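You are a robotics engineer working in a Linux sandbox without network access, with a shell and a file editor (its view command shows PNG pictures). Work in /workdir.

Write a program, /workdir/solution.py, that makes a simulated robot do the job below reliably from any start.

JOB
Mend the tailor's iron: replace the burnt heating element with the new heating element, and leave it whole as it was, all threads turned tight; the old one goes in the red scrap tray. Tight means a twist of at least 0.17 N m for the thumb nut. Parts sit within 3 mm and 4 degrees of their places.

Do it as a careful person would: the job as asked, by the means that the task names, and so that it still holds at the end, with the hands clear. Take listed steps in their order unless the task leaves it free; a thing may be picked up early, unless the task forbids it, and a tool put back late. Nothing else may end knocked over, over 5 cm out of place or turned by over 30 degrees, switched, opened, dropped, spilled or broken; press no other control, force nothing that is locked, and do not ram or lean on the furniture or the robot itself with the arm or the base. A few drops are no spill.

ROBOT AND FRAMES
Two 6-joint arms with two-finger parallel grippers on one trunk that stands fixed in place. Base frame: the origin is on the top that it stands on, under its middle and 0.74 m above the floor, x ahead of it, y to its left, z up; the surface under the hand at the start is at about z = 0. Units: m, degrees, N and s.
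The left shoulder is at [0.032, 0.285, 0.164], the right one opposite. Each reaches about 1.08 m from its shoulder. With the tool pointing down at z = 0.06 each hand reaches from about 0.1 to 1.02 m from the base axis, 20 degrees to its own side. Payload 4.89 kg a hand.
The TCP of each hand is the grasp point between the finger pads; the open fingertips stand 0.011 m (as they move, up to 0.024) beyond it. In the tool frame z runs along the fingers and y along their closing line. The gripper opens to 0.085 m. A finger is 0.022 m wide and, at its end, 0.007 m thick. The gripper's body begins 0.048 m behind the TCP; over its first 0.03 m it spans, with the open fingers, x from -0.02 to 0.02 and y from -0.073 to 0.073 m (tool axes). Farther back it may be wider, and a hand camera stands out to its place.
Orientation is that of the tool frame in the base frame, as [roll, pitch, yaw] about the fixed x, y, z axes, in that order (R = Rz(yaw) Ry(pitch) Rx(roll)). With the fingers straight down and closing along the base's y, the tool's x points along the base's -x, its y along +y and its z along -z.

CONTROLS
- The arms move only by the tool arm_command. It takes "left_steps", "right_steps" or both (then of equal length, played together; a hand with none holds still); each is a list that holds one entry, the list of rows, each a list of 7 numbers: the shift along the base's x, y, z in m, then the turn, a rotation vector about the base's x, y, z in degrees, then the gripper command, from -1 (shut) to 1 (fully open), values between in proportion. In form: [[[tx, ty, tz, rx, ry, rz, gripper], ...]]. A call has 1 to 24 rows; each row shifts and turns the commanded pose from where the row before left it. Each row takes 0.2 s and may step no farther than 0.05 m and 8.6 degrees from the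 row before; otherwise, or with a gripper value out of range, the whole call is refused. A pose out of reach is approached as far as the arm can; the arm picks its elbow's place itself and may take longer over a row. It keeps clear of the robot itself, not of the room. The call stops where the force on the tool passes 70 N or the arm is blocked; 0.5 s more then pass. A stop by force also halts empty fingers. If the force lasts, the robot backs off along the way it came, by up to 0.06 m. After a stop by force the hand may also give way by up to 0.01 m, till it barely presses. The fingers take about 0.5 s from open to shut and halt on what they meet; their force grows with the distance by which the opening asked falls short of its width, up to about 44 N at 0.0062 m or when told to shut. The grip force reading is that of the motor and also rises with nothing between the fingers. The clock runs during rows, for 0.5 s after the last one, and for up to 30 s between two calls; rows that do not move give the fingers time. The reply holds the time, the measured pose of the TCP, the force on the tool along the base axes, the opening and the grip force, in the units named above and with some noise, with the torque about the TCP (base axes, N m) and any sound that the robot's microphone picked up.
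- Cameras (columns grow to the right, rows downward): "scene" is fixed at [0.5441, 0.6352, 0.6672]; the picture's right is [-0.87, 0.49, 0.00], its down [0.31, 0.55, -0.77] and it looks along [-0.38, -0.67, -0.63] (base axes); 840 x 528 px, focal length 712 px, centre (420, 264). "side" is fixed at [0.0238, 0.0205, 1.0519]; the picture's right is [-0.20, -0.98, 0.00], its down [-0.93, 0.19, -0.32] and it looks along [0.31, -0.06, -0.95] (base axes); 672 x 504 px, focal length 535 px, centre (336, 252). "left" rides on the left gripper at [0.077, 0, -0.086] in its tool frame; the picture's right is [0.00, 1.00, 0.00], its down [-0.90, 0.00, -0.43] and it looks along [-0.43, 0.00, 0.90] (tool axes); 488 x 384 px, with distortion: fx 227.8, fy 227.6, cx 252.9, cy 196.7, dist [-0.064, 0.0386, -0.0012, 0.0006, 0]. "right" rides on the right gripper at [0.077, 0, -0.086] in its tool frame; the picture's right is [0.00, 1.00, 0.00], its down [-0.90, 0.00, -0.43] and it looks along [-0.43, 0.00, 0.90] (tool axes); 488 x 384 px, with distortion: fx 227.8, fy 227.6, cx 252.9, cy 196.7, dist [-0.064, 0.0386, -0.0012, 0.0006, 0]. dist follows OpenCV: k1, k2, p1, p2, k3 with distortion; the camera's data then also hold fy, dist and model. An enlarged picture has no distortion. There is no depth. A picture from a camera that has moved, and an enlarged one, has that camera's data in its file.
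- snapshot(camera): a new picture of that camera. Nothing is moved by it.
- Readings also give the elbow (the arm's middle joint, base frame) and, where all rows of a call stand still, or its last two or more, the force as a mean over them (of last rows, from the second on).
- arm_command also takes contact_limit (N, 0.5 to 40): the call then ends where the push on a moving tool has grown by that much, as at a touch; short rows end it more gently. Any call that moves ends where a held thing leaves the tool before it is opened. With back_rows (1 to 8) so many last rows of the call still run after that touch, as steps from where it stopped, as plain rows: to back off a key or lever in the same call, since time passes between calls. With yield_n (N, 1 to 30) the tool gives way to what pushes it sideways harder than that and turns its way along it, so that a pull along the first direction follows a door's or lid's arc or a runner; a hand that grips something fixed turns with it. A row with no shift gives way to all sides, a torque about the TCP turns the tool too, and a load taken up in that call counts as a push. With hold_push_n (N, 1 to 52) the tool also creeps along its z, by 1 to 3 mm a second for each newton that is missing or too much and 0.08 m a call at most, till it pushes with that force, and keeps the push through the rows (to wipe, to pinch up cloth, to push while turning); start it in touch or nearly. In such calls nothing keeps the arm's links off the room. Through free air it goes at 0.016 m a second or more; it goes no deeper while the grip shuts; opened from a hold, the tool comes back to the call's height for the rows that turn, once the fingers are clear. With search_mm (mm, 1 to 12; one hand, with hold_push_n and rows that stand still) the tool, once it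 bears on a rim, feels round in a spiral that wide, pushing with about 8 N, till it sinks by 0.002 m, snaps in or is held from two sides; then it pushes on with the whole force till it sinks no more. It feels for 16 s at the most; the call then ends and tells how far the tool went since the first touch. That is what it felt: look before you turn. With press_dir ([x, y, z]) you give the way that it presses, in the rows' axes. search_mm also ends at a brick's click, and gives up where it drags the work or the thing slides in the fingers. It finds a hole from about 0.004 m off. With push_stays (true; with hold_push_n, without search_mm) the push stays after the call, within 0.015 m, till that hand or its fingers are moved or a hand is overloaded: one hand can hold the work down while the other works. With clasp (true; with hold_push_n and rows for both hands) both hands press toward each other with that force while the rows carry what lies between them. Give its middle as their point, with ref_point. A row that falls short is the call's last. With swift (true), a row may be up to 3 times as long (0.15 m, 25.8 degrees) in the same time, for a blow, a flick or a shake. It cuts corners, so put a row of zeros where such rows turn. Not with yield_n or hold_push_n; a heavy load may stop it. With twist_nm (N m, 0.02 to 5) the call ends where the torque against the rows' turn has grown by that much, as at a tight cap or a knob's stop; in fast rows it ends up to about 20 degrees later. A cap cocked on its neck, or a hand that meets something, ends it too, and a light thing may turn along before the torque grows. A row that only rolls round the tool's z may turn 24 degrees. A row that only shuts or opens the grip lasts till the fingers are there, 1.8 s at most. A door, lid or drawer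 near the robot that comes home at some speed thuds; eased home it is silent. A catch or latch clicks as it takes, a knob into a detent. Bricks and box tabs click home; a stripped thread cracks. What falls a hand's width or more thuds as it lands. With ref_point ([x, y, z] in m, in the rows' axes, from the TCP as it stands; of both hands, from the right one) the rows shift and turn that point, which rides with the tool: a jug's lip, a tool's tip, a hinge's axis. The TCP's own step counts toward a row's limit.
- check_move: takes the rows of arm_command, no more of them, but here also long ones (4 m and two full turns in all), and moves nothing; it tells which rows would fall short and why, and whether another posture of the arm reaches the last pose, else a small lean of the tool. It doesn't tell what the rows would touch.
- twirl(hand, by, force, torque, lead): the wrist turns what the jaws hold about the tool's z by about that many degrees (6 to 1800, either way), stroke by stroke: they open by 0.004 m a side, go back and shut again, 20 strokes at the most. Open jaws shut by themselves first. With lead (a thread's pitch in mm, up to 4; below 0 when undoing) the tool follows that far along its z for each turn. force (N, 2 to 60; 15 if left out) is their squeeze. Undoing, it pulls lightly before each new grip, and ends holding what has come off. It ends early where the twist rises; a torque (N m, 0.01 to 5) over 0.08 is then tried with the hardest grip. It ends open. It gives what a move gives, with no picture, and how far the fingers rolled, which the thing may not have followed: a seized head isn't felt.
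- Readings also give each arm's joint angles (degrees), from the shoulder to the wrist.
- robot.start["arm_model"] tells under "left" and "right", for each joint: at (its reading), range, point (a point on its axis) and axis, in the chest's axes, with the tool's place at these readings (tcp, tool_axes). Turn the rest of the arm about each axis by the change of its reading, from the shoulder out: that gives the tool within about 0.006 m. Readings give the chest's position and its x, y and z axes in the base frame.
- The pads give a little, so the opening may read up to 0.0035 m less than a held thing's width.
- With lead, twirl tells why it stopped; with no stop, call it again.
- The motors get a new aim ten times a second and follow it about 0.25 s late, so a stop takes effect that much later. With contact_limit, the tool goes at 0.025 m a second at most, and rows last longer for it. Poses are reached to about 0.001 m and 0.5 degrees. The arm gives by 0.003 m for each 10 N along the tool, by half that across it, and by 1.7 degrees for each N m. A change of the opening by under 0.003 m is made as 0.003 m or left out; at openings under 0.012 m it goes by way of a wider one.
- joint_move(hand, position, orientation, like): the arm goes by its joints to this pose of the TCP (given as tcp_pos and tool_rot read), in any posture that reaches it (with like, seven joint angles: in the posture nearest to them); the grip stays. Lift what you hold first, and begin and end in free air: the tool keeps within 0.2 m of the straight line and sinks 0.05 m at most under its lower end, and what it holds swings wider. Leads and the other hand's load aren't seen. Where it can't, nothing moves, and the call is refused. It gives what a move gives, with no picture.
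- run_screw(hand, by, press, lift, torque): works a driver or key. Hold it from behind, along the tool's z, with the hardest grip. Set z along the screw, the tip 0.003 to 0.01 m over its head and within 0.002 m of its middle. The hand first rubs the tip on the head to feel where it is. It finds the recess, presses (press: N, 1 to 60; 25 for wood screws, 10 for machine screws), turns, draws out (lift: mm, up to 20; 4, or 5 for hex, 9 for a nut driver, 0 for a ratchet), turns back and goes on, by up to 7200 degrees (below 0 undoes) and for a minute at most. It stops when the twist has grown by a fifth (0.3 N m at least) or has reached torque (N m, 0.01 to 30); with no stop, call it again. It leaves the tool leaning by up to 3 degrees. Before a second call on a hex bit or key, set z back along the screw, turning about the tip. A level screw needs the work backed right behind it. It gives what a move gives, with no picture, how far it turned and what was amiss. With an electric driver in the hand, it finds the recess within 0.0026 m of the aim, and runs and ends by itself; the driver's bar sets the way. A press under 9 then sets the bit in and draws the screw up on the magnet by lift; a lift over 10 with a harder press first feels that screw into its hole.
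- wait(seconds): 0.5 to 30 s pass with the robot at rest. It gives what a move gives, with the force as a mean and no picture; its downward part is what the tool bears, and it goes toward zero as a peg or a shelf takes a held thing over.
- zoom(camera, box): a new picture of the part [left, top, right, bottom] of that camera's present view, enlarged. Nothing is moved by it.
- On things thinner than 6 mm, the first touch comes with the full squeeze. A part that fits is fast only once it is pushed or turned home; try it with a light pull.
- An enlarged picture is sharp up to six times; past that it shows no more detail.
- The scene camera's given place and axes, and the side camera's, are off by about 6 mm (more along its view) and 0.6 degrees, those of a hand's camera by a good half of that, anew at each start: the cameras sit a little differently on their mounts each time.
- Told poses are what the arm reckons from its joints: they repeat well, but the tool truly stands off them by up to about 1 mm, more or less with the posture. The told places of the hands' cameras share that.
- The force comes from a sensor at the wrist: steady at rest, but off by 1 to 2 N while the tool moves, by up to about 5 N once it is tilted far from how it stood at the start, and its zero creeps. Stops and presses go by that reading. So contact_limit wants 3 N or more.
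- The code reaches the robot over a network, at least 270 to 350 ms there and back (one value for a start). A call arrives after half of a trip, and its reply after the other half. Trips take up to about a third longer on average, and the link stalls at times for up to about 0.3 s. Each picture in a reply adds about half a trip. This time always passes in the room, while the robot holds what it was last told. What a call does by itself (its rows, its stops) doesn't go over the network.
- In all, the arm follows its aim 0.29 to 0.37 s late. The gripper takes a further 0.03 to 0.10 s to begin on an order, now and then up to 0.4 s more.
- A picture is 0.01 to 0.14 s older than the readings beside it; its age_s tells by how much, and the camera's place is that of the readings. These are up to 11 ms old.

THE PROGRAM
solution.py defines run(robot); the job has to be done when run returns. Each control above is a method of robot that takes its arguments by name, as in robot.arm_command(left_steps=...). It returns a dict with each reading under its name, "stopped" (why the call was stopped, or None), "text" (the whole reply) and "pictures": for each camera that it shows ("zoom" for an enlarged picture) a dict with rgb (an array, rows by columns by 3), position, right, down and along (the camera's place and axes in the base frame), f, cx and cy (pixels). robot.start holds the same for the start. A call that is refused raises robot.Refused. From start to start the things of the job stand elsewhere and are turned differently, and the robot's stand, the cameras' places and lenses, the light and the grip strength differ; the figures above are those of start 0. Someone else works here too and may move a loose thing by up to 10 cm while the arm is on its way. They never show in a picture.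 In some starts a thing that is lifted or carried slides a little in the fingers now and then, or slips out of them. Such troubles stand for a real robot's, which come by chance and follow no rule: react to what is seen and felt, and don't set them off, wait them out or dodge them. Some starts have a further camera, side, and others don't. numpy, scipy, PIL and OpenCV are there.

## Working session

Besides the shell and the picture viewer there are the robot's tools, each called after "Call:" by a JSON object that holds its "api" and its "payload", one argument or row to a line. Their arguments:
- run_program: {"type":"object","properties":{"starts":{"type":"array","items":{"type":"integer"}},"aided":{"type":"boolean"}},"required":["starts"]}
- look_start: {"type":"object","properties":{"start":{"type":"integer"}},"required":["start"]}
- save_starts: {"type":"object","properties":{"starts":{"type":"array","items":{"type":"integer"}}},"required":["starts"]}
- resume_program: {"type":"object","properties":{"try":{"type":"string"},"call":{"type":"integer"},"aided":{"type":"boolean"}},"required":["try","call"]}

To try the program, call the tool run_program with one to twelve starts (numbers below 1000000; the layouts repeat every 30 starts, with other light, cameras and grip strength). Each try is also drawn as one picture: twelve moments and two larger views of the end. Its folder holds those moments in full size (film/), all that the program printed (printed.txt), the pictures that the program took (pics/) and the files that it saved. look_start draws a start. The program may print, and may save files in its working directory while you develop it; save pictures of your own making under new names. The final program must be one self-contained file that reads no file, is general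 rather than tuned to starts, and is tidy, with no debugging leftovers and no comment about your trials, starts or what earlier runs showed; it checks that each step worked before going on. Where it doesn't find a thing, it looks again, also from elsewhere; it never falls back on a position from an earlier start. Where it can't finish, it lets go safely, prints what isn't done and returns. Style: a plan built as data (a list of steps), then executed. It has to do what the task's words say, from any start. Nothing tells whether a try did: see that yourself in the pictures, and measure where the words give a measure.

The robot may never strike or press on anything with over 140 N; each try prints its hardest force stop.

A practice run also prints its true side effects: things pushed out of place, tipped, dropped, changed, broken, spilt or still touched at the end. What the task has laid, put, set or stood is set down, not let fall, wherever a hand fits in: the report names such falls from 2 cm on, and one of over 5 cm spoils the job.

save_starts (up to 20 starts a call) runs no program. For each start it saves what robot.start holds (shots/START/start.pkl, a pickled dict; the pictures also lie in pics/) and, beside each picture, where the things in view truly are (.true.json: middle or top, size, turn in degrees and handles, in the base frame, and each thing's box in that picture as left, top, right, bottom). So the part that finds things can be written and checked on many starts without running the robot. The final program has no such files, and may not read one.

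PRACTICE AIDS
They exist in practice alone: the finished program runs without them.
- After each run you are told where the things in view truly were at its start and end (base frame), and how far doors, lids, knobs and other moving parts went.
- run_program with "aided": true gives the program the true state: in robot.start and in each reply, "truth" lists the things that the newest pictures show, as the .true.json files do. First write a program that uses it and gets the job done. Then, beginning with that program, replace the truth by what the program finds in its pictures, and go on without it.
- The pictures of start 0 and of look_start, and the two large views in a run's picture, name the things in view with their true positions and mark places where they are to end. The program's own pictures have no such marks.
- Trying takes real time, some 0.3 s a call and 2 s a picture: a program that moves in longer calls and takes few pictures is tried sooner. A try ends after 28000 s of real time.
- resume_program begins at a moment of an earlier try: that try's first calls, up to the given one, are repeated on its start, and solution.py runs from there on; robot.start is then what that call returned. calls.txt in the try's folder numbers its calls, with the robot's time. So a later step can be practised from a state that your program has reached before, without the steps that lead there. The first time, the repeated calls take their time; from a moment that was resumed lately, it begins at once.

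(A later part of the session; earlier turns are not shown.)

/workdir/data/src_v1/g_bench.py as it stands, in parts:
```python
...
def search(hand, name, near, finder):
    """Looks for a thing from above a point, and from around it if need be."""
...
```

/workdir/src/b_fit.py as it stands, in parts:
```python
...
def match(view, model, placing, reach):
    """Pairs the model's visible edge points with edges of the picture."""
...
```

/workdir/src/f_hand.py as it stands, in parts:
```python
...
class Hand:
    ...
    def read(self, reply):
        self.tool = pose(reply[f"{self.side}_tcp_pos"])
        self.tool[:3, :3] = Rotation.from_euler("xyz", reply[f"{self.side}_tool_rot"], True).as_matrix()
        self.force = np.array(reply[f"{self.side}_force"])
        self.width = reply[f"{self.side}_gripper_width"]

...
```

```bash
cd /workdir; cat > /tmp/u.py <<'E'
import re,sys,glob
for r in sorted(glob.glob('runs/026_*')):
    L=open(r+'/log.txt').read().split('=====')
    for sec in L:
        if 'take off the' in sec.split('\n')[0] and 'nut' in sec.split('\n')[0]:
            rows=[l for l in sec.split('\n') if re.match(r'\d+ [\d.]+ [lr] ',l)]
            F=lambda l:float(re.search(r'F \[(.*?)\]',l).group(1).split(',')[2])
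            ref=[F(l) for l in rows if "'contact_limit': 5" in l][:1]
            print(r[-7:],sec.split('\n')[0][:40],ref,' '.join(f'{F(l):.1f}' if ' 7 d' in l else f'({F(l):.1f})' for l in rows if ' 7 d [0.0, 0.0, 1.' in l or ' 3 d [0.0, 0.0, 2.0' in l))
E
python3 /tmp/u.py; sed -n '/===== 11/,/===== 12/p' runs/026_start0/log.txt | cut -c1-190 | head -60
```

```text
_start0  6 take off the heel nut call 39 attempt [0.4] -1.6 -1.6 -1.7 -2.5 -1.7 -1.8 -2.1 -2.4 -0.9 -1.4 -1.1 -4.6 -1.6 -1.4 -1.3 -1.6 -2.0 -2.2 -1.9 -2.0 -2.6 -1.2 -1.5 -0.1 0.1 0.0 -0.1 -0.1 -0.3 0.1 -0.5 0.1 -0.2 -0.3 -0.2 -0.3 -0.2 -0.5 0.2 0.0 -0.4 -0.3 -0.1 -0.3 0.0
_start0  6 take off the heel nut call 143 attemp [0.6] -0.6 -0.4 (-0.6)
_start0  7 take off the tip nut call 171 attempt [0.8] -1.7 -2.4 -1.7 -1.9 -3.0 -1.1 -2.0 -1.7 -1.1 -1.2 -0.9 -1.2 -3.7 -1.5 -1.8 -1.6 -2.0 -2.1 -1.2 -1.0 -1.4 -1.8 -1.3 0.3 (0.0)
start16  6 take off the heel nut call 39 attempt [0.4] -3.6 -1.8 -2.5 -1.2 -1.4 -1.6 -1.9 -1.2 -1.7 -1.7 -1.6 -1.6 -2.4 -1.8 -2.2 -1.6 -1.7 -1.6 -2.1 -1.8 -2.1 -2.6 -2.1 -0.6 -0.1 -0.5 0.1 0.1 0.1 -0.2 -0.1 -0.2 -0.5 -0.2 -0.7 0.0 -0.4 -0.2 -0.2 -0.4 -0.3 0.0 -0.5 0.1 -0.6
start16  6 take off the heel nut call 143 attemp [0.2] -0.4 (-0.2)
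start16  7 take off the tip nut call 169 attempt [0.2] -2.4 -1.4 -1.4 -5.7 -1.5 -1.7 -2.0 -1.7 -1.9 -2.4 -1.0 -2.6 -2.1 -1.9 -1.6 -1.0 -2.2 -1.6 -2.1 -2.0 -1.7 -1.2 -1.1 -0.2 0.3 0.1 -0.4 -0.7 -0.3 -0.2 -0.2 0.0 -0.4 0.4 -0.1 0.0 0.0 -0.4 -0.3 0.0 -0.3 -0.9 -0.2 -0.2 -0.3
start16  7 take off the tip nut call 273 attempt [0.9] -0.3 (-0.5)
_start2  6 take off the heel nut call 39 attempt [0.1] -5.0 -3.3 -3.9 -2.4 -2.2 -2.3 -2.1 -1.8 -5.3 -3.0 -3.5 -1.8 -2.7 -2.9 -3.0 -2.3 -5.0 -4.8 -5.0 -6.2 -6.3 -5.4 -2.7 0.2 -0.1 0.1 -0.2 -0.2 0.3 0.0 0.3 -0.2 0.0 -0.2 0.1 0.5 0.0 0.7 0.0 -0.2 0.0 0.0 0.3 -0.8 -0.5
_start2  6 take off the heel nut call 143 attemp [0.5] -0.8 (-1.8)
_start2  7 take off the tip nut call 169 attempt [0.9] -6.4 -5.0 -2.0 -1.8 -1.3 -4.9 -3.7 -4.3 -0.5 -0.8 -1.4 -1.1 -2.4 -0.9 -1.7 -0.5 -0.5 -0.6 -2.3 -1.3 -2.7 -4.9 -5.3 -0.2 -0.1 0.2 0.4 0.5 0.2 0.4 -0.3 0.4 0.2 0.1 0.8 -0.1 0.2 -0.5 -0.4 0.2 0.0 -0.4 -0.4 0.2 -0.1
_start2  7 take off the tip nut call 273 attempt [1.4] 
start28  6 take off the heel nut call 39 attempt [0.3] -2.8 -0.9 -1.0 -4.1 -1.1 -0.2 (-8.8) -0.9 -1.9 -1.9 -1.4 -3.1 -1.7 -1.8 -1.4 -2.1 -2.8 -2.0 -1.9 -2.6 -2.7 -3.2 -1.5 -2.7 0.2 (-0.3)
start28  7 take off the tip nut call 109 attempt [-0.1] -4.5 -4.2 -1.4 -2.9 -3.5 -2.7 -2.3 -3.2 -3.2 -1.6 -1.9 -2.9 -2.8 -3.3 -3.5 -0.7 (-7.7) -5.4 -1.9 -1.9 -2.3 -1.9 -1.9 -1.9 -0.7 (-1.0)
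===== 11 put on the hood call 316 attempt 0
317 1030.7 r 24 d [169.4, -402.4, 266.2] 0  -> [410.0, -419.5, 420.2] [179.7, 0.1, -179.9] F [-0.3, 0.2, 0.6] T [-0.04, -0.04, -0.01] w 0.0853 j6 -22.8  
318 1031.8 r 1 d [0.0, 0.0, 0.0] 0  -> [410.0, -419.6, 420.0] [179.8, 0.1, -179.9] F [-0.3, 0.6, 0.4] T [-0.07, -0.04, -0.01] w 0.0853 j6 -22.7  
319 1034.5 l 8 d [131.8, -56.4, -49.8] 0  -> [542.1, 362.9, 370.2] [-179.9, 0.1, -180.0] F [-0.7, 0.0, 0.4] T [-0.02, -0.11, 0.0] w 0.0853 j6 -9.3  
320 zoom {'camera': 'left', 'box': [0, 0, 488, 384]} 
   # refine hood [542.4, 362.3, 2.9] y-90.0 t1.2 s0.72 guess [542.2, 362.3, 3.4] y-90.1 t1.2
   # locate hood 1 hits
321 1048.8 l 7 d [-0.0, -149.8, -0.1] 0  -> [542.4, 212.9, 369.6] [180.0, 0.2, -180.0] F [-0.7, 0.6, 0.1] T [-0.08, -0.11, 0.0] w 0.0853 j6 8.4  
322 zoom {'camera': 'left', 'box': [0, 0, 488, 384]} 
   # refine hood [542.2, 362.2, 3.0] y-90.0 t0.9 s0.73 guess [542.2, 362.2, 3.1] y-90.1 t1.0
   # locate hood 1 hits
323 check_move every row is in reach
324 1066.8 l 20 d [-301.6, -230.2, -179.8] -90  -> [240.6, -17.2, 189.6] [-179.9, 0.1, 89.5] F [-0.4, -0.2, 0.6] T [0.01, -0.06, -0.01] w 0.0853 j6 -39.5  
325 zoom {'camera': 'left', 'box': [118, 56, 387, 268]} 
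   # measure_studs [240.3, -16.3, 26.0] y-90.1 t0.0
326 1073.3 l 24 d [298.9, 380.6, 124.5] 0  -> [540.2, 364.4, 313.7] [179.2, 0.5, 89.9] F [-0.5, -0.1, 0.6] T [0.02, -0.08, -0.01] w 0.0526 j6 -99.9  
327 1075.3 l 5 d [0.0, 0.0, -128.4] 0  -> [540.3, 363.9, 185.3] [179.2, 0.5, 89.9] F [-0.9, -0.3, 0.5] T [0.05, -0.15, 0.01] w 0.0518 j6 -99.8  
328 zoom {'camera': 'left', 'box': [112, 51, 392, 271]} 
   # refine hood [542.2, 363.2, 0.1] y-90.0 t0.6 s0.86 guess [542.2, 362.2, 3.0] y-90.0 t0.9
329 1077.9 l 3 d [2.3, -2.4, -2.6] 0  -> [541.8, 361.6, 183.1] [179.8, -0.5, 89.9] F [-0.9, 0.2, 0.2] T [-0.03, -0.15, 0.0] w 0.0526 j6 -99.0  
330 1083.2 l 21 d [0.2, 0.9, -100.0] 0 {'contact_limit': 5} -> [542.5, 363.1, 82.9] [179.8, -0.5, 89.9] F [-0.6, -0.1, 0.4] T [0.03, -0.1, 0.02] w 0.0526 j6 -99.1  
331 1084.8 l 2 d [0.0, 0.0, 0.0] 0  -> [542.3, 363.3, 83.1] [-179.9, -0.7, 89.9] F [-1.3, 0.4, 0.5] T [-0.24, -0.22, -0.09] w 0.0274 j6 -99.0  
332 1088.0 l 23 d [0.0, 0.0, 90.4] 0 {'contact_limit': 14} -> [542.6, 363.3, 129.9] [-179.9, -0.7, 89.9] F [-0.8, 0.1, 0.0] T [-0.03, -0.14, -0.03] w 0.0 j6 -99.0 row 13 (left): the held thi
!!!!! the part is no longer between the fingers
333 1089.3 l 2 d [0.0, 0.0, 0.0] 0  -> [542.6, 363.4, 129.9] [-179.9, -0.7, 89.9] F [-0.7, -0.1, 0.1] T [0.0, -0.12, -0.02] w 0.0 j6 -99.0  
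334 1091.2 l 4 d [0.0, 0.0, 90.1] 0  -> [541.8, 363.3, 219.6] [-179.9, -0.7, 89.9] F [-0.5, 0.2, 0.1] T [-0.03, -0.09, -0.01] w 0.0 j6 -99.0  
===== 11 put on the hood call 334 attempt 1
335 1096.2 l 20 d [-30.5, 26.7, 150.2] 90  -> [512.4, 390.3, 369.9] [179.8, -0.2, -179.9] F [-0.7, -0.1, 0.1] T [0.03, -0.12, 0.0] w 0.0853 j6 -13.3  
336 zoom {'camera': 'left', 'box': [0, 0, 488, 384]} [hood [545, 352, 50] -93 0]
   # refine hood [545.5, 360.7, 2.1] y-93.0 t1.0 s0.78 guess [545.4, 360.8, 2.5] y-93.0 t1.0
   # locate hood 1 hits
337 1115.2 l 8 d [-0.2, -150.1, 0.0] 0  -> [513.0, 240.8, 369.8] [-179.8, 0.0, 180.0] F [-0.6, 0.1, 0.2] T [0.0, -0.09, 0.0] w 0.0853 j6 5.6  
338 zoom {'camera': 'left', 'box': [0, 0, 488, 384]} 
   # refine hood [545.6, 360.7, 1.4] y-92.7 t0.9 s0.76 guess [545.4, 360.5, 2.1] y-92.8 t0.9
   # locate hood 1 hits
339 check_move every row is in reach
340 1138.5 l 20 d [-272.0, -256.6, -179.9] -90  -> [240.7, -14.8, 189.6] [179.9, -0.1, 89.9] F [-0.6, 0.1, 0.7] T [0.0, -0.1, -0.01] w 0.0853 j6 -39.1  
341 zoom {'camera': 'left', 'box': [118, 59, 386, 270]} 
   # measure_studs [240.4, -16.5, 26.0] y-90.1 t0.0
342 1145.1 l 24 d [302.3, 375.4, 124.2] -3  -> [543.7, 360.1, 313.7] [179.2, -0.3, 87.7] F [-0.7, -0.1, 0.5] T [0.03, -0.12, -0.01] w 0.0526 j6 -101.2  
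343 1147.2 l 5 d [0.0, 0.0, -129.7] 0  -> [544.1, 360.4, 184.0] [179.2, -0.2, 87.2] F [-0.7, -0.3, 0.5] T [0.06, -0.11, 0.0] w 0.0526 j6 -101.7  
344 zoom {'camera': 'left', 'box': [112, 51, 391, 271]} 
   # refine hood [545.4, 360.6, 0.1] y-92.8 t0.7 s0.88 guess [545.6, 360.7, 1.4] y-92.7 t0.9
345 1149.8 l 3 d [1.7, -1.5, -1.1] 0  -> [545.4, 358.4, 182.9] [179.8, -0.6, 87.2] F [-0.8, -0.1, 0.3] T [0.04, -0.12, 0.0] w 0.0526 j6 -101.3  
346 1155.2 l 22 d [0.0, 1.2, -99.9] 0 {'contact_limit': 5} -> [545.1, 360.8, 82.8] [179.8, -0.6, 87.2] F [-0.5, -0.1, 0.4] T [0.04, -0.09, 0.01] w 0.0526 j6 -101.5  
347 1156.8 l 2 d [0.0, 0.0, 0.0] 0  -> [544.8, 360.7, 83.0] [179.8, -0.5, 87.2] F [-0.8, 0.3, 0.6] T [-0.18, -0.14, -0.09] w 0.0274 j6 -101.6  
348 1162.3 l 23 d [0.0, 0.0, 90.6] 0 {'contact_limit': 14} -> [545.5, 361.3, 172.1] [179.8, -0.5, 87.2] F [-1.1, 0.1, -4.7] T [-0.01, -0.15, -0.01] w 0.0274 j6 -101.6  
349 zoom {'camera': 'left', 'box': [40, 32, 464, 365]} [hood [545, 352, 139] -93 0]
   # refine hood [545.6, 360.5, 89.2] y-92.9 t0.5 s0.90 guess [545.8, 362.0, 89.1] y-92.8 t0.5
   # measure_grip hood moved [1.5, -0.1, 0.1] y-0.1 t0.2
350 1181.0 l 24 d [-263.2, -152.1, -1.1] 0 {'contact_limit': 10} -> [282.7, 207.8, 171.0] [180.0, -0.1, 87.2] F [-0.6, 0.0, -4.1] T [0.0, -0.08, 0.0] w 0.0274 j6 -75.0  
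351 1191.5 l 15 d [-42.0, -223.1, 0.0] 3 {'contact_limit': 10} -> [240.8, -16.1, 170.7] [179.9, -0.1, 90.0] F [-0.8, 0.0, -4.2] T [-0.01, -0.12, -0.01] w 0.0274 j6 -38.9  
352 zoom {'camera': 'left', 'box': [41, 34, 463, 366]} [hood [241, -26, 137] -90 0]
   # refine hood [241.0, -17.3, 87.5] y-90.0 t0.5 s0.94 guess [240.8, -17.5, 87.8] y-90.1 t0.2
   # measure_grip hood moved [-0.1, 0.1, -0.3] y0.1 t0.3
353 1195.3 l 2 d [-0.8, 0.4, -7.2] 0 {'contact_limit': 10} -> [240.1, -15.4, 164.2] [179.5, 0.2, 90.0] F [-1.0, -0.3, -4.3] T [0.05, -0.15, 0.01] w 0.0274 j6 -38.8  
354 1201.1 l 24 d [-0.1, 0.1, -46.5] 0 {'contact_limit': 8} -> [240.4, -15.7, 118.3] [179.5, 0.2, 90.0] F [-0.6, -0.2, -4.0] T [0.02, -0.1, 0.01] w 0.0274 j6 -38.9  
355 1203.7 l 8 d [-0.0, 0.0, -15.5] 0 {'contact_limit': 8} -> [240.5, -16.0, 108.9] [179.6, -0.2, 90.0] F [-1.1, -0.6, -2.7] T [0.13, -0.21, -0.03] w 0.0274 j6 -38.7 row 8 (left): touch; cmd
356 zoom {'camera': 'left', 'box': [41, 34, 463, 366]} [hood [240, -25, 76] -90 0]
   # refine hood [240.9, -16.7, 25.8] y-90.0 t0.7 s0.89 guess [241.1, -17.1, 25.7] y-90.0 t0.3
```

```bash
cd /workdir; sed -n '/===== 7 take off the tip nut call 273/,/===== 8/p' runs/026_start2/log.txt | cut -c1-180 | head -70
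```

```text
===== 7 take off the tip nut call 273 attempt 1
274 797.1 r 24 d [31.3, 25.5, 149.7] -135  -> [320.8, -137.1, 370.4] [180.0, -7.8, -180.0] F [0.6, 0.2, 0.6] T [0.02, 0.08, 0.02] w 0.0848 j6 24.5  
275 798.2 r 1 d [0.0, 0.0, 0.0] 0  -> [320.7, -137.0, 370.4] [180.0, -7.8, -179.8] F [0.5, 0.3, 0.7] T [0.0, 0.06, 0.02] w 0.0848 j6 24.4  
276 zoom {'camera': 'right', 'box': [0, 0, 488, 384]} [hood [290, -77, 76] -90 0] [nut [290, -162, 77] 23 0] [soleplate [290, -86, 43] -90 0]
277 zoom {'camera': 'right', 'box': [156, 48, 351, 202]} 
   # refine thumb nut mid[293.7, -161.9, 75.1] t29 b-158 s0.72 guess mid[293.9, -161.6, 75.7] t35 b-155
   # locate thumb nut 1 hits
278 808.5 r 14 d [-23.2, -23.6, -218.2] 33  -> [297.8, -160.6, 152.0] [179.8, -0.1, -147.6] F [0.4, -0.2, 1.0] T [0.05, 0.07, 0.02] w 0.0848 j6 -7.4  
279 zoom {'camera': 'right', 'box': [191, 142, 315, 240]} 
280 814.1 r 21 d [-0.0, 0.2, 0.0] 140  -> [297.8, -160.4, 152.0] [-179.9, 0.0, -7.4] F [0.8, 0.3, 0.8] T [-0.01, 0.13, 0.04] w 0.0848 j6 -147.6  
281 zoom {'camera': 'right', 'box': [191, 142, 315, 239]} 
   # refine thumb nut mid[294.0, -161.3, 78.9] t25 b-159 s0.56 guess mid[294.1, -161.3, 78.6] t25 b-160
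   # identify_nut mid[294.0, -161.3, 78.9] t25 b-159
282 825.1 r 24 d [70.2, -162.3, 268.0] -108  -> [368.4, -322.8, 420.0] [179.8, 0.1, -115.3] F [0.9, 0.5, 0.9] T [-0.04, 0.17, 0.0] w 0.0848 j6 -71.8  
283 828.0 r 10 d [42.1, -97.4, 0.0] -65  -> [409.9, -419.9, 420.4] [-179.9, -0.1, -180.0] F [0.8, 0.3, 0.4] T [-0.01, 0.14, 0.01] w 0.0848 j6 -22.4  
284 check_move left hand would fall short: row 9, 10, 11, 12, 13 (row 9: the arm would meet the other arm; short by 0.034 m and 0.0 degrees; another posture of the arm reaches the 
285 check_move every row is in reach
286 836.2 l 24 d [-153.1, -608.2, -58.2] -144  -> [255.9, -188.7, 362.5] [-179.9, -20.0, 35.6] F [0.3, -0.8, 1.3] T [0.02, 0.12, 0.05] w 0.034 j6 -76.2  
287 838.3 l 6 d [0.0, 0.0, -174.6] 0  -> [256.9, -189.3, 187.2] [-179.9, -19.9, 35.6] F [0.2, -0.8, 1.2] T [0.01, 0.09, 0.04] w 0.034 j6 -76.3  
288 843.6 l 22 d [27.7, 20.5, -94.0] 0 {'contact_limit': 5} -> [283.8, -167.7, 93.2] [-179.9, -19.9, 35.6] F [0.3, -0.9, 1.4] T [0.02, 0.1, 0.04] w 0.034 j6 -79.4  
289 845.1 l 2 d [0.0, 0.0, 0.0] 0  -> [283.6, -167.6, 93.2] [-179.9, -19.9, 35.6] F [0.3, -0.8, 1.3] T [0.06, 0.12, 0.06] w 0.0232 j6 -79.4  
   # take_loose_nut left clearance 6.0 tool [284.6, -168.1, 93.3] y35.8 t160.0 goal mid[592.5, 311.2, 10.0] t7 b32
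290 849.6 l 18 d [0.0, 0.0, 70.1] 0 {'contact_limit': 14} -> [283.8, -167.1, 162.9] [-179.9, -19.9, 35.6] F [0.5, -0.8, 0.3] T [0.05, 0.1, 0.03] w 0.0232 j6 -79.4  
291 866.6 l 24 d [52.6, 383.6, 0.2] 0 {'contact_limit': 10} -> [336.6, 216.9, 163.5] [-179.9, -19.9, 35.6] F [0.5, -1.3, 1.0] T [0.11, 0.14, 0.08] w 0.0232 j6 -119.9  
292 881.5 l 24 d [244.3, 89.4, 0.7] 44 {'contact_limit': 10} -> [581.9, 306.5, 163.5] [-179.9, -16.1, 79.7] F [-0.2, -1.4, 0.1] T [0.15, 0.0, 0.0] w 0.0232 j6 -95.4  
293 887.2 l 24 d [10.5, 11.1, 2.9] 176 {'contact_limit': 10} -> [591.0, 318.4, 166.3] [179.8, -1.0, -104.9] F [-0.2, -0.7, -0.8] T [0.07, 0.0, 0.0] w 0.0232 j6 71.2  
294 888.5 l 2 d [0.9, 0.9, 0.2] 15 {'contact_limit': 10} -> [591.6, 319.0, 167.2] [180.0, 0.2, -90.3] F [0.0, -0.8, -1.0] T [0.11, 0.02, -0.01] w 0.0232 j6 86.3  
295 894.2 l 24 d [0.3, -0.5, -94.3] 0 {'contact_limit': 4} -> [591.6, 318.9, 72.8] [-180.0, 0.1, -90.1] F [0.0, -0.4, -0.1] T [0.05, 0.04, 0.01] w 0.0232 j6 86.4  
296 896.8 l 8 d [0.1, -0.2, -31.4] 0 {'contact_limit': 4} -> [591.9, 318.6, 42.0] [179.9, 0.1, -90.1] F [-0.2, -0.6, 0.4] T [0.1, 0.01, 0.01] w 0.0232 j6 86.4  
297 900.0 l 18 d [0.0, 0.0, -26.0] 0 {'contact_limit': 3} -> [591.8, 318.8, 29.3] [-180.0, 0.1, -90.1] F [0.3, -0.2, 0.1] T [0.03, 0.04, 0.0] w 0.0232 j6 86.4 row 12 (left): touch;
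298 901.7 l 2 d [0.0, 0.0, 0.0] 0  -> [591.8, 318.8, 29.3] [-180.0, 0.1, -90.1] F [0.1, -0.1, -0.3] T [0.01, 0.03, -0.01] w 0.034 j6 86.4  
299 903.4 l 4 d [0.0, 0.0, 100.0] 0  -> [591.7, 319.4, 129.6] [-180.0, 0.1, -90.1] F [0.2, -0.2, -0.5] T [0.01, 0.05, -0.02] w 0.034 j6 86.3  
300 906.5 l 11 d [-12.2, -5.9, 22.6] 67  -> [579.2, 313.0, 151.5] [-179.9, 0.2, -23.3] F [0.4, -0.3, -0.3] T [0.03, 0.08, -0.02] w 0.0853 j6 153.8  
301 zoom {'camera': 'left', 'box': [201, 118, 298, 194]} [nut [592, 322, 9] -105 0]
302 912.7 l 24 d [0.3, -0.2, 0.2] -169  -> [579.0, 312.6, 151.5] [-180.0, -0.1, 168.2] F [0.0, -0.3, -0.6] T [0.05, 0.02, 0.0] w 0.0853 j6 -14.7  
303 915.3 l 8 d [0.1, -0.1, 0.0] -51  -> [578.9, 312.6, 151.9] [-179.9, -0.1, 117.0] F [0.4, -0.8, 0.0] T [0.11, 0.08, 0.0] w 0.0853 j6 -66.0  
304 zoom {'camera': 'left', 'box': [216, 135, 309, 208]} 
   # refine thumb nut mid[592.4, 322.1, 9.2] t0 b0 s0.86 guess mid[592.2, 322.0, 9.3] t0 b0
   # identify_nut mid[592.4, 322.1, 9.2] t0 b0
305 924.1 l 19 d [-169.6, 107.6, 268.0] 63  -> [409.2, 420.6, 419.6] [179.8, 0.1, -180.0] F [0.2, -0.6, -0.2] T [0.09, 0.05, 0.0] w 0.0853 j6 -22.5  
306 check_move right hand would fall short: row 4, 5, 6, 7 (row 4: joint 3 at its end (1 is at the shoulder); short by 0.166 m and 39.0 degrees; another posture of the arm reaches 
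307 check_move right hand would fall short: row 4, 5, 6, 7, 11 (row 4: joint 3 at its end (1 is at the shoulder); short by 0.166 m and 42.0 degrees; another posture of the arm reac
308 check_move right hand would fall short: row 4, 5, 6, 7 (row 4: joint 3 at its end (1 is at the shoulder); short by 0.166 m and 46.0 degrees; another posture of the arm reaches 
309 check_move right hand would fall short: row 4, 5, 6, 7, 8, 9, 10 (row 4: joint 3 at its end (1 is at the shoulder); short by 0.056 m and 16.0 degrees; another posture of the ar
310 check_move right hand would fall short: row 4, 5, 6, 7 (row 4: joint 3 at its end (1 is at the shoulder); short by 0.165 m and 26.0 degrees; another posture of the arm reaches 
311 check_move right hand would fall short: row 4, 5, 6, 7 (row 4: joint 3 at its end (1 is at the shoulder); short by 0.165 m and 23.0 degrees; another posture of the arm reaches 
312 check_move right hand would fall short: row 4, 5, 6, 7, 8, 9, 10 (row 4: joint 3 at its end (1 is at the shoulder); short by 0.056 m and 6.0 degrees; another posture of the arm
313 check_move right hand would fall short: row 4, 5, 6, 7, 8, 9, 10 (row 4: joint 3 at its end (1 is at the shoulder); short by 0.056 m and 5.0 degrees; another posture of the arm
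314 check_move right hand would fall short: row 4, 5, 6, 7, 8, 9, 10 (row 4: joint 3 at its end (1 is at the shoulder); short by 0.056 m and 4.0 degrees; another posture of the arm
315 check_move right hand would fall short: row 4, 5, 6, 7 (row 4: joint 3 at its end (1 is at the shoulder); short by 0.165 m and 10.0 degrees; another posture of the arm reaches 
316 check_move right hand would fall short: row 4, 5, 6, 7 (row 4: joint 3 at its end (1 is at the shoulder); short by 0.165 m and 6.0 degrees; another posture of the arm reaches t
317 check_move right hand would fall short: row 4, 5, 6, 7 (row 4: joint 3 at its end (1 is at the shoulder); short by 0.165 m and 4.0 degrees; another posture of the arm reaches t
318 check_move right hand would fall short: row 4, 5, 6, 7 (row 4: joint 3 at its end (1 is at the shoulder); short by 0.165 m and 0.0 degrees; another posture of the arm reaches t
319 check_move right hand would fall short: row 4, 5, 6, 7 (row 4: joint 3 at its end (1 is at the shoulder); short by 0.165 m and 4.0 degrees; another posture of the arm reaches t
320 check_move right hand would fall short: row 4, 5, 6, 7, 8, 9, 10 (row 4: joint 3 at its end (1 is at the shoulder); short by 0.056 m and 4.0 degrees; another posture of the arm
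321 check_move right hand would fall short: row 4, 5, 6, 7, 8, 9, 10 (row 4: joint 3 at its end (1 is at the shoulder); short by 0.056 m and 4.0 degrees; another posture of the arm
322 check_move right hand would fall short: row 4, 5, 6, 7, 8, 9, 10 (row 4: joint 3 at its end (1 is at the shoulder); short by 0.056 m and 5.0 degrees; another posture of the arm
323 check_move right hand would fall short: row 4, 5, 6, 7 (row 4: joint 3 at its end (1 is at the shoulder); short by 0.165 m and 19.0 degrees; another posture of the arm reaches 
324 check_move right hand would fall short: row 4, 5, 6, 7 (row 4: joint 3 at its end (1 is at the shoulder); short by 0.165 m and 26.0 degrees; another posture of the arm reaches 
325 check_move right hand would fall short: row 4, 5, 6, 7, 8, 9, 10 (row 4: joint 3 at its end (1 is at the shoulder); short by 0.056 m and 10.0 degrees; another posture of the ar
326 check_move right hand would fall short: row 4, 5, 6, 7, 8, 9, 10 (row 4: joint 3 at its end (1 is at the shoulder); short by 0.056 m and 11.0 degrees; another posture of the ar
327 check_move right hand would fall short: row 4, 5, 6, 7, 8, 9, 10 (row 4: joint 3 at its end (1 is at the shoulder); short by 0.057 m and 12.0 degrees; another posture of the ar
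328 check_move right hand would fall short: row 4, 5, 6, 7 (row 4: joint 3 at its end (1 is at the shoulder); short by 0.165 m and 6.0 degrees; another posture of the arm reaches t
329 check_move right hand would fall short: row 4, 5, 6, 7 (row 4: joint 3 at its end (1 is at the shoulder); short by 0.165 m and 23.0 degrees; another posture of the arm reaches 
330 check_move right hand would fall short: row 4, 5, 6, 7 (row 4: joint 3 at its end (1 is at the shoulder); short by 0.166 m and 39.0 degrees; another posture of the arm reaches 
331 check_move right hand would fall short: row 4, 5, 6, 7, 11 (row 4: joint 3 at its end (1 is at the shoulder); short by 0.166 m and 42.0 degrees; another posture of the arm reac
332 check_move right hand would fall short: row 4, 5, 6, 7 (row 4: joint 3 at its end (1 is at the shoulder); short by 0.166 m and 46.0 degrees; another posture of the arm reaches 
333 check_move right hand would fall short: row 4, 5, 6, 7, 8, 9, 10 (row 4: joint 3 at its end (1 is at the shoulder); short by 0.056 m and 16.0 degrees; another posture of the ar
334 check_move right hand would fall short: row 4, 5, 6, 7 (row 4: joint 3 at its end (1 is at the shoulder); short by 0.165 m and 26.0 degrees; another posture of the arm reaches 
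335 check_move right hand would fall short: row 4, 5, 6, 7 (row 4: joint 3 at its end (1 is at the shoulder); short by 0.165 m and 23.0 degrees; another posture of the arm reaches 
```

```bash
cd /workdir; sed -n '/===== 13/,/!!!!!/p' runs/026_start0/log.txt | cut -c1-180 | head -75 | tail -67
```

```text
464 1559.9 r 24 d [-0.2, 0.1, 0.0] -168  -> [294.9, -148.6, 151.5] [-180.0, 0.2, -150.9] F [0.2, -0.3, 1.0] T [0.05, 0.04, 0.01] w 0.032 j6 -1.9  
465 1561.9 r 5 d [-0.0, 0.0, 0.0] -29  -> [295.0, -148.7, 152.0] [180.0, 0.2, -179.9] F [0.5, -0.6, 0.4] T [0.1, 0.07, -0.01] w 0.032 j6 27.2  
466 1567.5 r 23 d [-0.2, 0.0, -113.5] 0 {'contact_limit': 5} -> [294.6, -148.8, 37.9] [-179.9, 0.2, -179.9] F [0.3, -0.8, 1.3] T [0.14, 0.03, 0.01] w 0.032 j6 27.2  
467 1569.0 r 2 d [0.0, 0.0, 0.0] 0  -> [294.6, -148.8, 38.0] [180.0, 0.1, -180.0] F [0.3, -1.0, 1.6] T [0.15, 0.04, 0.01] w 0.022 j6 27.3  
468 1574.3 r 21 d [0.0, 0.0, 83.0] 0 {'contact_limit': 14} -> [293.9, -148.8, 121.9] [180.0, 0.1, -180.0] F [0.3, -0.6, 0.1] T [0.1, 0.02, -0.01] w 0.022 j6 27.3  
469 1580.7 r 18 d [-54.1, 38.1, -0.2] 90 {'contact_limit': 10} -> [240.6, -111.0, 121.8] [179.7, -0.2, -90.3] F [0.0, -0.5, 0.6] T [0.08, -0.03, 0.0] w 0.022 j6 -52.0  
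470 zoom {'camera': 'right', 'box': [196, 199, 308, 288]} [nut [241, -112, 105] -112 0]
   # refine thumb nut mid[241.2, -110.0, 103.0] t0 b33 s0.80 guess mid[240.5, -111.1, 104.3] t0 b33
   # measure_grip thumb nut moved [-1.0, 0.6, -1.3] y-0.0 t0.0
471 1583.2 r 1 d [-0.8, -0.9, 1.2] 0 {'contact_limit': 10} -> [239.2, -111.3, 123.2] [-180.0, 0.3, -90.4] F [0.4, -0.5, 0.6] T [0.08, 0.05, 0.0] w 0.022 j6 -52.0  
472 zoom {'camera': 'right', 'box': [210, 179, 292, 243]} [nut [239, -112, 106] -112 0]
   # find_stud [240.3, -111.2, 62.0] y-90.1 t0.0 guess [240.2, -110.6, 62.0] y-90.1 t0.0
473 zoom {'camera': 'right', 'box': [196, 200, 307, 287]} 
   # refine thumb nut mid[240.1, -109.8, 103.1] t0 b-90 s0.78 guess mid[239.9, -110.2, 104.4] t0 b-90
   # measure_grip thumb nut moved [-0.3, 0.3, -1.3] y0.0 t0.0
474 1588.8 r 7 d [0.0, -1.1, -15.9] 0 {'contact_limit': 4} -> [239.6, -112.8, 108.1] [-179.7, 0.0, -89.9] F [0.4, -0.6, 1.0] T [0.07, 0.05, 0.02] w 0.022 j6 -52.3  
475 1591.9 r 17 d [-0.1, 0.1, -16.4] 0 {'contact_limit': 3} -> [239.7, -112.6, 100.1] [-179.6, 0.0, -89.9] F [0.3, -0.1, 1.3] T [0.03, -0.01, 0.02] w 0.022 j6 -52.3 row 11 (right):
476 1594.3 r 6 d [0.0, 0.0, 24.0] 0 {'contact_limit': 14} -> [239.6, -112.6, 124.2] [179.7, -0.2, -90.4] F [0.3, -0.6, 0.3] T [0.09, 0.01, -0.02] w 0.022 j6 -52.0  
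477 zoom {'camera': 'right', 'box': [196, 199, 306, 286]} [nut [240, -113, 107] -112 0]
   # refine thumb nut mid[240.5, -113.0, 106.9] t0 b33 s0.78 guess mid[240.4, -111.3, 104.1] t0 b33
   # measure_grip thumb nut moved [1.7, 0.1, 2.8] y0.0 t0.0
478 1596.7 r 1 d [-0.3, 2.4, -2.8] 0 {'contact_limit': 10} -> [239.8, -109.9, 121.7] [-180.0, 0.3, -89.9] F [-0.1, -0.3, 0.6] T [0.06, -0.03, 0.01] w 0.022 j6 -52.3  
479 zoom {'camera': 'right', 'box': [211, 178, 292, 242]} [nut [240, -111, 105] -112 0]
   # find_stud [240.2, -111.4, 62.0] y-90.1 t0.0 guess [240.2, -110.6, 62.0] y-90.1 t0.0
480 zoom {'camera': 'right', 'box': [194, 199, 307, 287]} 
   # refine thumb nut mid[240.4, -110.7, 104.6] t0 b-90 s0.79 guess mid[240.8, -110.2, 104.4] t0 b-90
   # measure_grip thumb nut moved [0.5, -0.4, 0.2] y0.0 t0.0
481 1602.1 r 7 d [0.1, -1.6, -17.3] 0 {'contact_limit': 4} -> [239.2, -111.9, 104.3] [-179.8, -0.4, -90.4] F [0.1, -0.3, 1.1] T [0.06, 0.01, 0.01] w 0.022 j6 -51.6  
482 1604.5 r 17 d [0.2, 0.1, -16.1] 0 {'contact_limit': 3} -> [239.7, -111.6, 99.7] [-179.8, -0.4, -90.4] F [0.4, 0.2, 1.3] T [0.05, 0.01, 0.02] w 0.022 j6 -51.6 row 7 (right): tou
483 1606.8 r 6 d [0.0, 0.0, 21.4] 0 {'contact_limit': 14} -> [239.3, -111.6, 121.5] [179.8, -0.1, -89.9] F [0.3, -0.3, -0.1] T [0.05, 0.04, -0.01] w 0.022 j6 -52.4  
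484 zoom {'camera': 'right', 'box': [195, 198, 308, 287]} [nut [239, -113, 105] -112 0]
   # refine thumb nut mid[240.0, -112.2, 104.3] t0 b27 s0.80 guess mid[239.8, -112.5, 104.4] t0 b27
   # measure_grip thumb nut moved [-0.3, 0.2, -0.1] y0.0 t0.0
485 1609.4 r 1 d [-0.0, 1.7, -0.1] 0 {'contact_limit': 10} -> [239.0, -110.3, 121.4] [179.8, -0.1, -89.9] F [0.2, -0.6, 0.3] T [0.1, 0.01, -0.01] w 0.022 j6 -52.2  
486 zoom {'camera': 'right', 'box': [210, 180, 291, 244]} [nut [239, -111, 104] -112 0]
   # find_stud [240.2, -111.1, 62.0] y-90.1 t0.0 guess [240.2, -110.6, 62.0] y-90.1 t0.0
487 zoom {'camera': 'right', 'box': [194, 198, 307, 287]} 
   # refine thumb nut mid[239.9, -110.8, 104.5] t0 b27 s0.78 guess mid[239.7, -110.9, 104.2] t0 b27
   # measure_grip thumb nut moved [-0.2, 0.1, 0.3] y-0.0 t0.0
488 1615.0 r 7 d [0.1, 0.7, -17.3] 0 {'contact_limit': 4} -> [239.7, -109.0, 104.2] [180.0, 0.3, -90.4] F [0.1, -0.5, 1.1] T [0.09, 0.01, 0.0] w 0.022 j6 -51.7  
489 1617.5 r 17 d [-0.2, -0.2, -16.1] 0 {'contact_limit': 3} -> [239.7, -109.0, 100.0] [180.0, 0.3, -90.4] F [0.4, -0.4, 1.3] T [0.08, 0.02, 0.0] w 0.022 j6 -51.7 row 8 (right): to
490 1619.9 r 6 d [0.0, 0.0, 20.9] 0 {'contact_limit': 14} -> [239.5, -109.2, 120.9] [180.0, 0.3, -90.4] F [0.4, -0.1, 0.3] T [0.02, 0.05, -0.01] w 0.022 j6 -51.7  
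491 1621.1 r 1 d [0.0, 0.0, 0.0] 0 {'contact_limit': 14} -> [239.5, -109.2, 120.8] [180.0, 0.3, -90.4] F [0.3, -0.2, 0.3] T [0.04, 0.03, -0.02] w 0.022 j6 -51.7  
492 1627.4 r 17 d [55.7, -39.3, 0.1] -90 {'contact_limit': 10} -> [294.8, -149.1, 121.3] [-179.8, -0.2, 179.9] F [0.3, -0.3, 0.4] T [0.05, 0.04, 0.0] w 0.022 j6 27.3  
493 1632.0 r 18 d [0.2, 0.3, -69.1] 0 {'contact_limit': 4} -> [295.1, -148.6, 52.9] [-179.8, -0.2, -179.9] F [0.7, -0.4, 1.1] T [0.07, 0.09, 0.01] w 0.022 j6 27.2  
494 1635.7 r 18 d [0.0, 0.0, -26.0] 0 {'contact_limit': 3} -> [295.0, -149.0, 36.5] [-179.8, -0.2, -179.9] F [-0.1, -0.4, 1.5] T [0.06, -0.03, 0.01] w 0.022 j6 27.1 row 14 (right):
495 1637.4 r 2 d [0.0, 0.0, 0.0] 0  -> [295.0, -149.0, 36.4] [-179.8, -0.2, -179.9] F [-0.1, -0.3, 1.3] T [0.05, -0.03, 0.02] w 0.032 j6 27.1  
496 1639.2 r 4 d [0.0, 0.0, 100.0] 0  -> [294.5, -149.1, 136.9] [-179.8, -0.2, -179.9] F [0.6, -0.3, 0.4] T [0.06, 0.09, -0.01] w 0.032 j6 27.1  
!!!!! the thumb nut does not go over its stud
===== 13 screw on the tip nut call 498 attempt 1
499 1646.0 r 12 d [-0.3, -1.4, -68.0] 56  -> [294.9, -150.6, 151.6] [-179.9, -0.3, -123.8] F [-0.1, -0.4, 0.8] T [0.06, -0.02, 0.01] w 0.0853 j6 -29.1  
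500 zoom {'camera': 'right', 'box': [205, 132, 302, 208]} 
501 1651.7 r 21 d [-0.2, 0.2, 0.2] 140  -> [294.5, -150.3, 152.0] [179.9, 0.2, 16.4] F [0.4, -0.6, 0.7] T [0.09, 0.04, 0.01] w 0.0853 j6 -169.4  
502 zoom {'camera': 'right', 'box': [203, 130, 301, 206]} 
   # refine thumb nut mid[294.8, -148.8, 20.7] t0 b0 s0.77 guess mid[294.8, -148.9, 20.7] t0 b0
   # identify_nut mid[294.8, -148.8, 20.7] t0 b0
503 1663.6 r 24 d [0.3, 1.1, 0.0] -167  -> [294.8, -150.5, 151.6] [-179.9, 0.3, -150.8] F [0.6, -0.5, 0.8] T [0.08, 0.08, 0.01] w 0.0324 j6 -2.1  
504 1665.7 r 5 d [0.0, 0.2, 0.0] -29  -> [294.8, -150.5, 151.7] [-179.8, 0.3, 180.0] F [-0.3, -0.5, 0.6] T [0.08, -0.05, -0.01] w 0.0324 j6 27.2  
505 1671.2 r 23 d [0.0, 0.7, -113.4] 0 {'contact_limit': 5} -> [294.8, -150.0, 38.2] [179.9, -0.2, 180.0] F [0.2, -0.3, 1.1] T [0.05, 0.02, 0.02] w 0.0324 j6 26.9  
506 1672.8 r 2 d [0.0, 0.0, 0.0] 0  -> [294.8, -150.0, 38.3] [179.9, -0.2, 180.0] F [-0.1, -0.1, 1.2] T [0.02, -0.01, 0.01] w 0.022 j6 26.9  
507 1678.0 r 21 d [0.0, 0.0, 83.0] 0 {'contact_limit': 14} -> [294.7, -149.7, 121.9] [179.9, -0.2, 180.0] F [0.4, -0.2, -0.3] T [0.03, 0.06, 0.0] w 0.022 j6 26.9  
508 1684.4 r 18 d [-54.6, 38.6, -0.2] 90 {'contact_limit': 10} -> [240.0, -111.2, 122.3] [179.9, 0.0, -90.5] F [0.2, -0.8, 0.6] T [0.11, 0.01, 0.0] w 0.022 j6 -51.7  
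509 zoom {'camera': 'right', 'box': [196, 199, 308, 288]} [nut [240, -112, 105] -113 0]
   # refine thumb nut mid[240.7, -111.3, 105.2] t0 b-1 s0.76 guess mid[240.0, -111.2, 104.8] t0 b-1
   # measure_grip thumb nut moved [0.1, 0.7, 0.4] y0.0 t0.0
510 1686.7 r 1 d [-0.6, 0.4, -0.7] 0 {'contact_limit': 10} -> [239.9, -111.1, 121.3] [179.9, 0.0, -90.1] F [0.1, -0.5, 0.5] T [0.08, -0.01, 0.0] w 0.022 j6 -52.1  
511 zoom {'camera': 'right', 'box': [211, 181, 292, 245]} [nut [240, -112, 104] -113 0]
```

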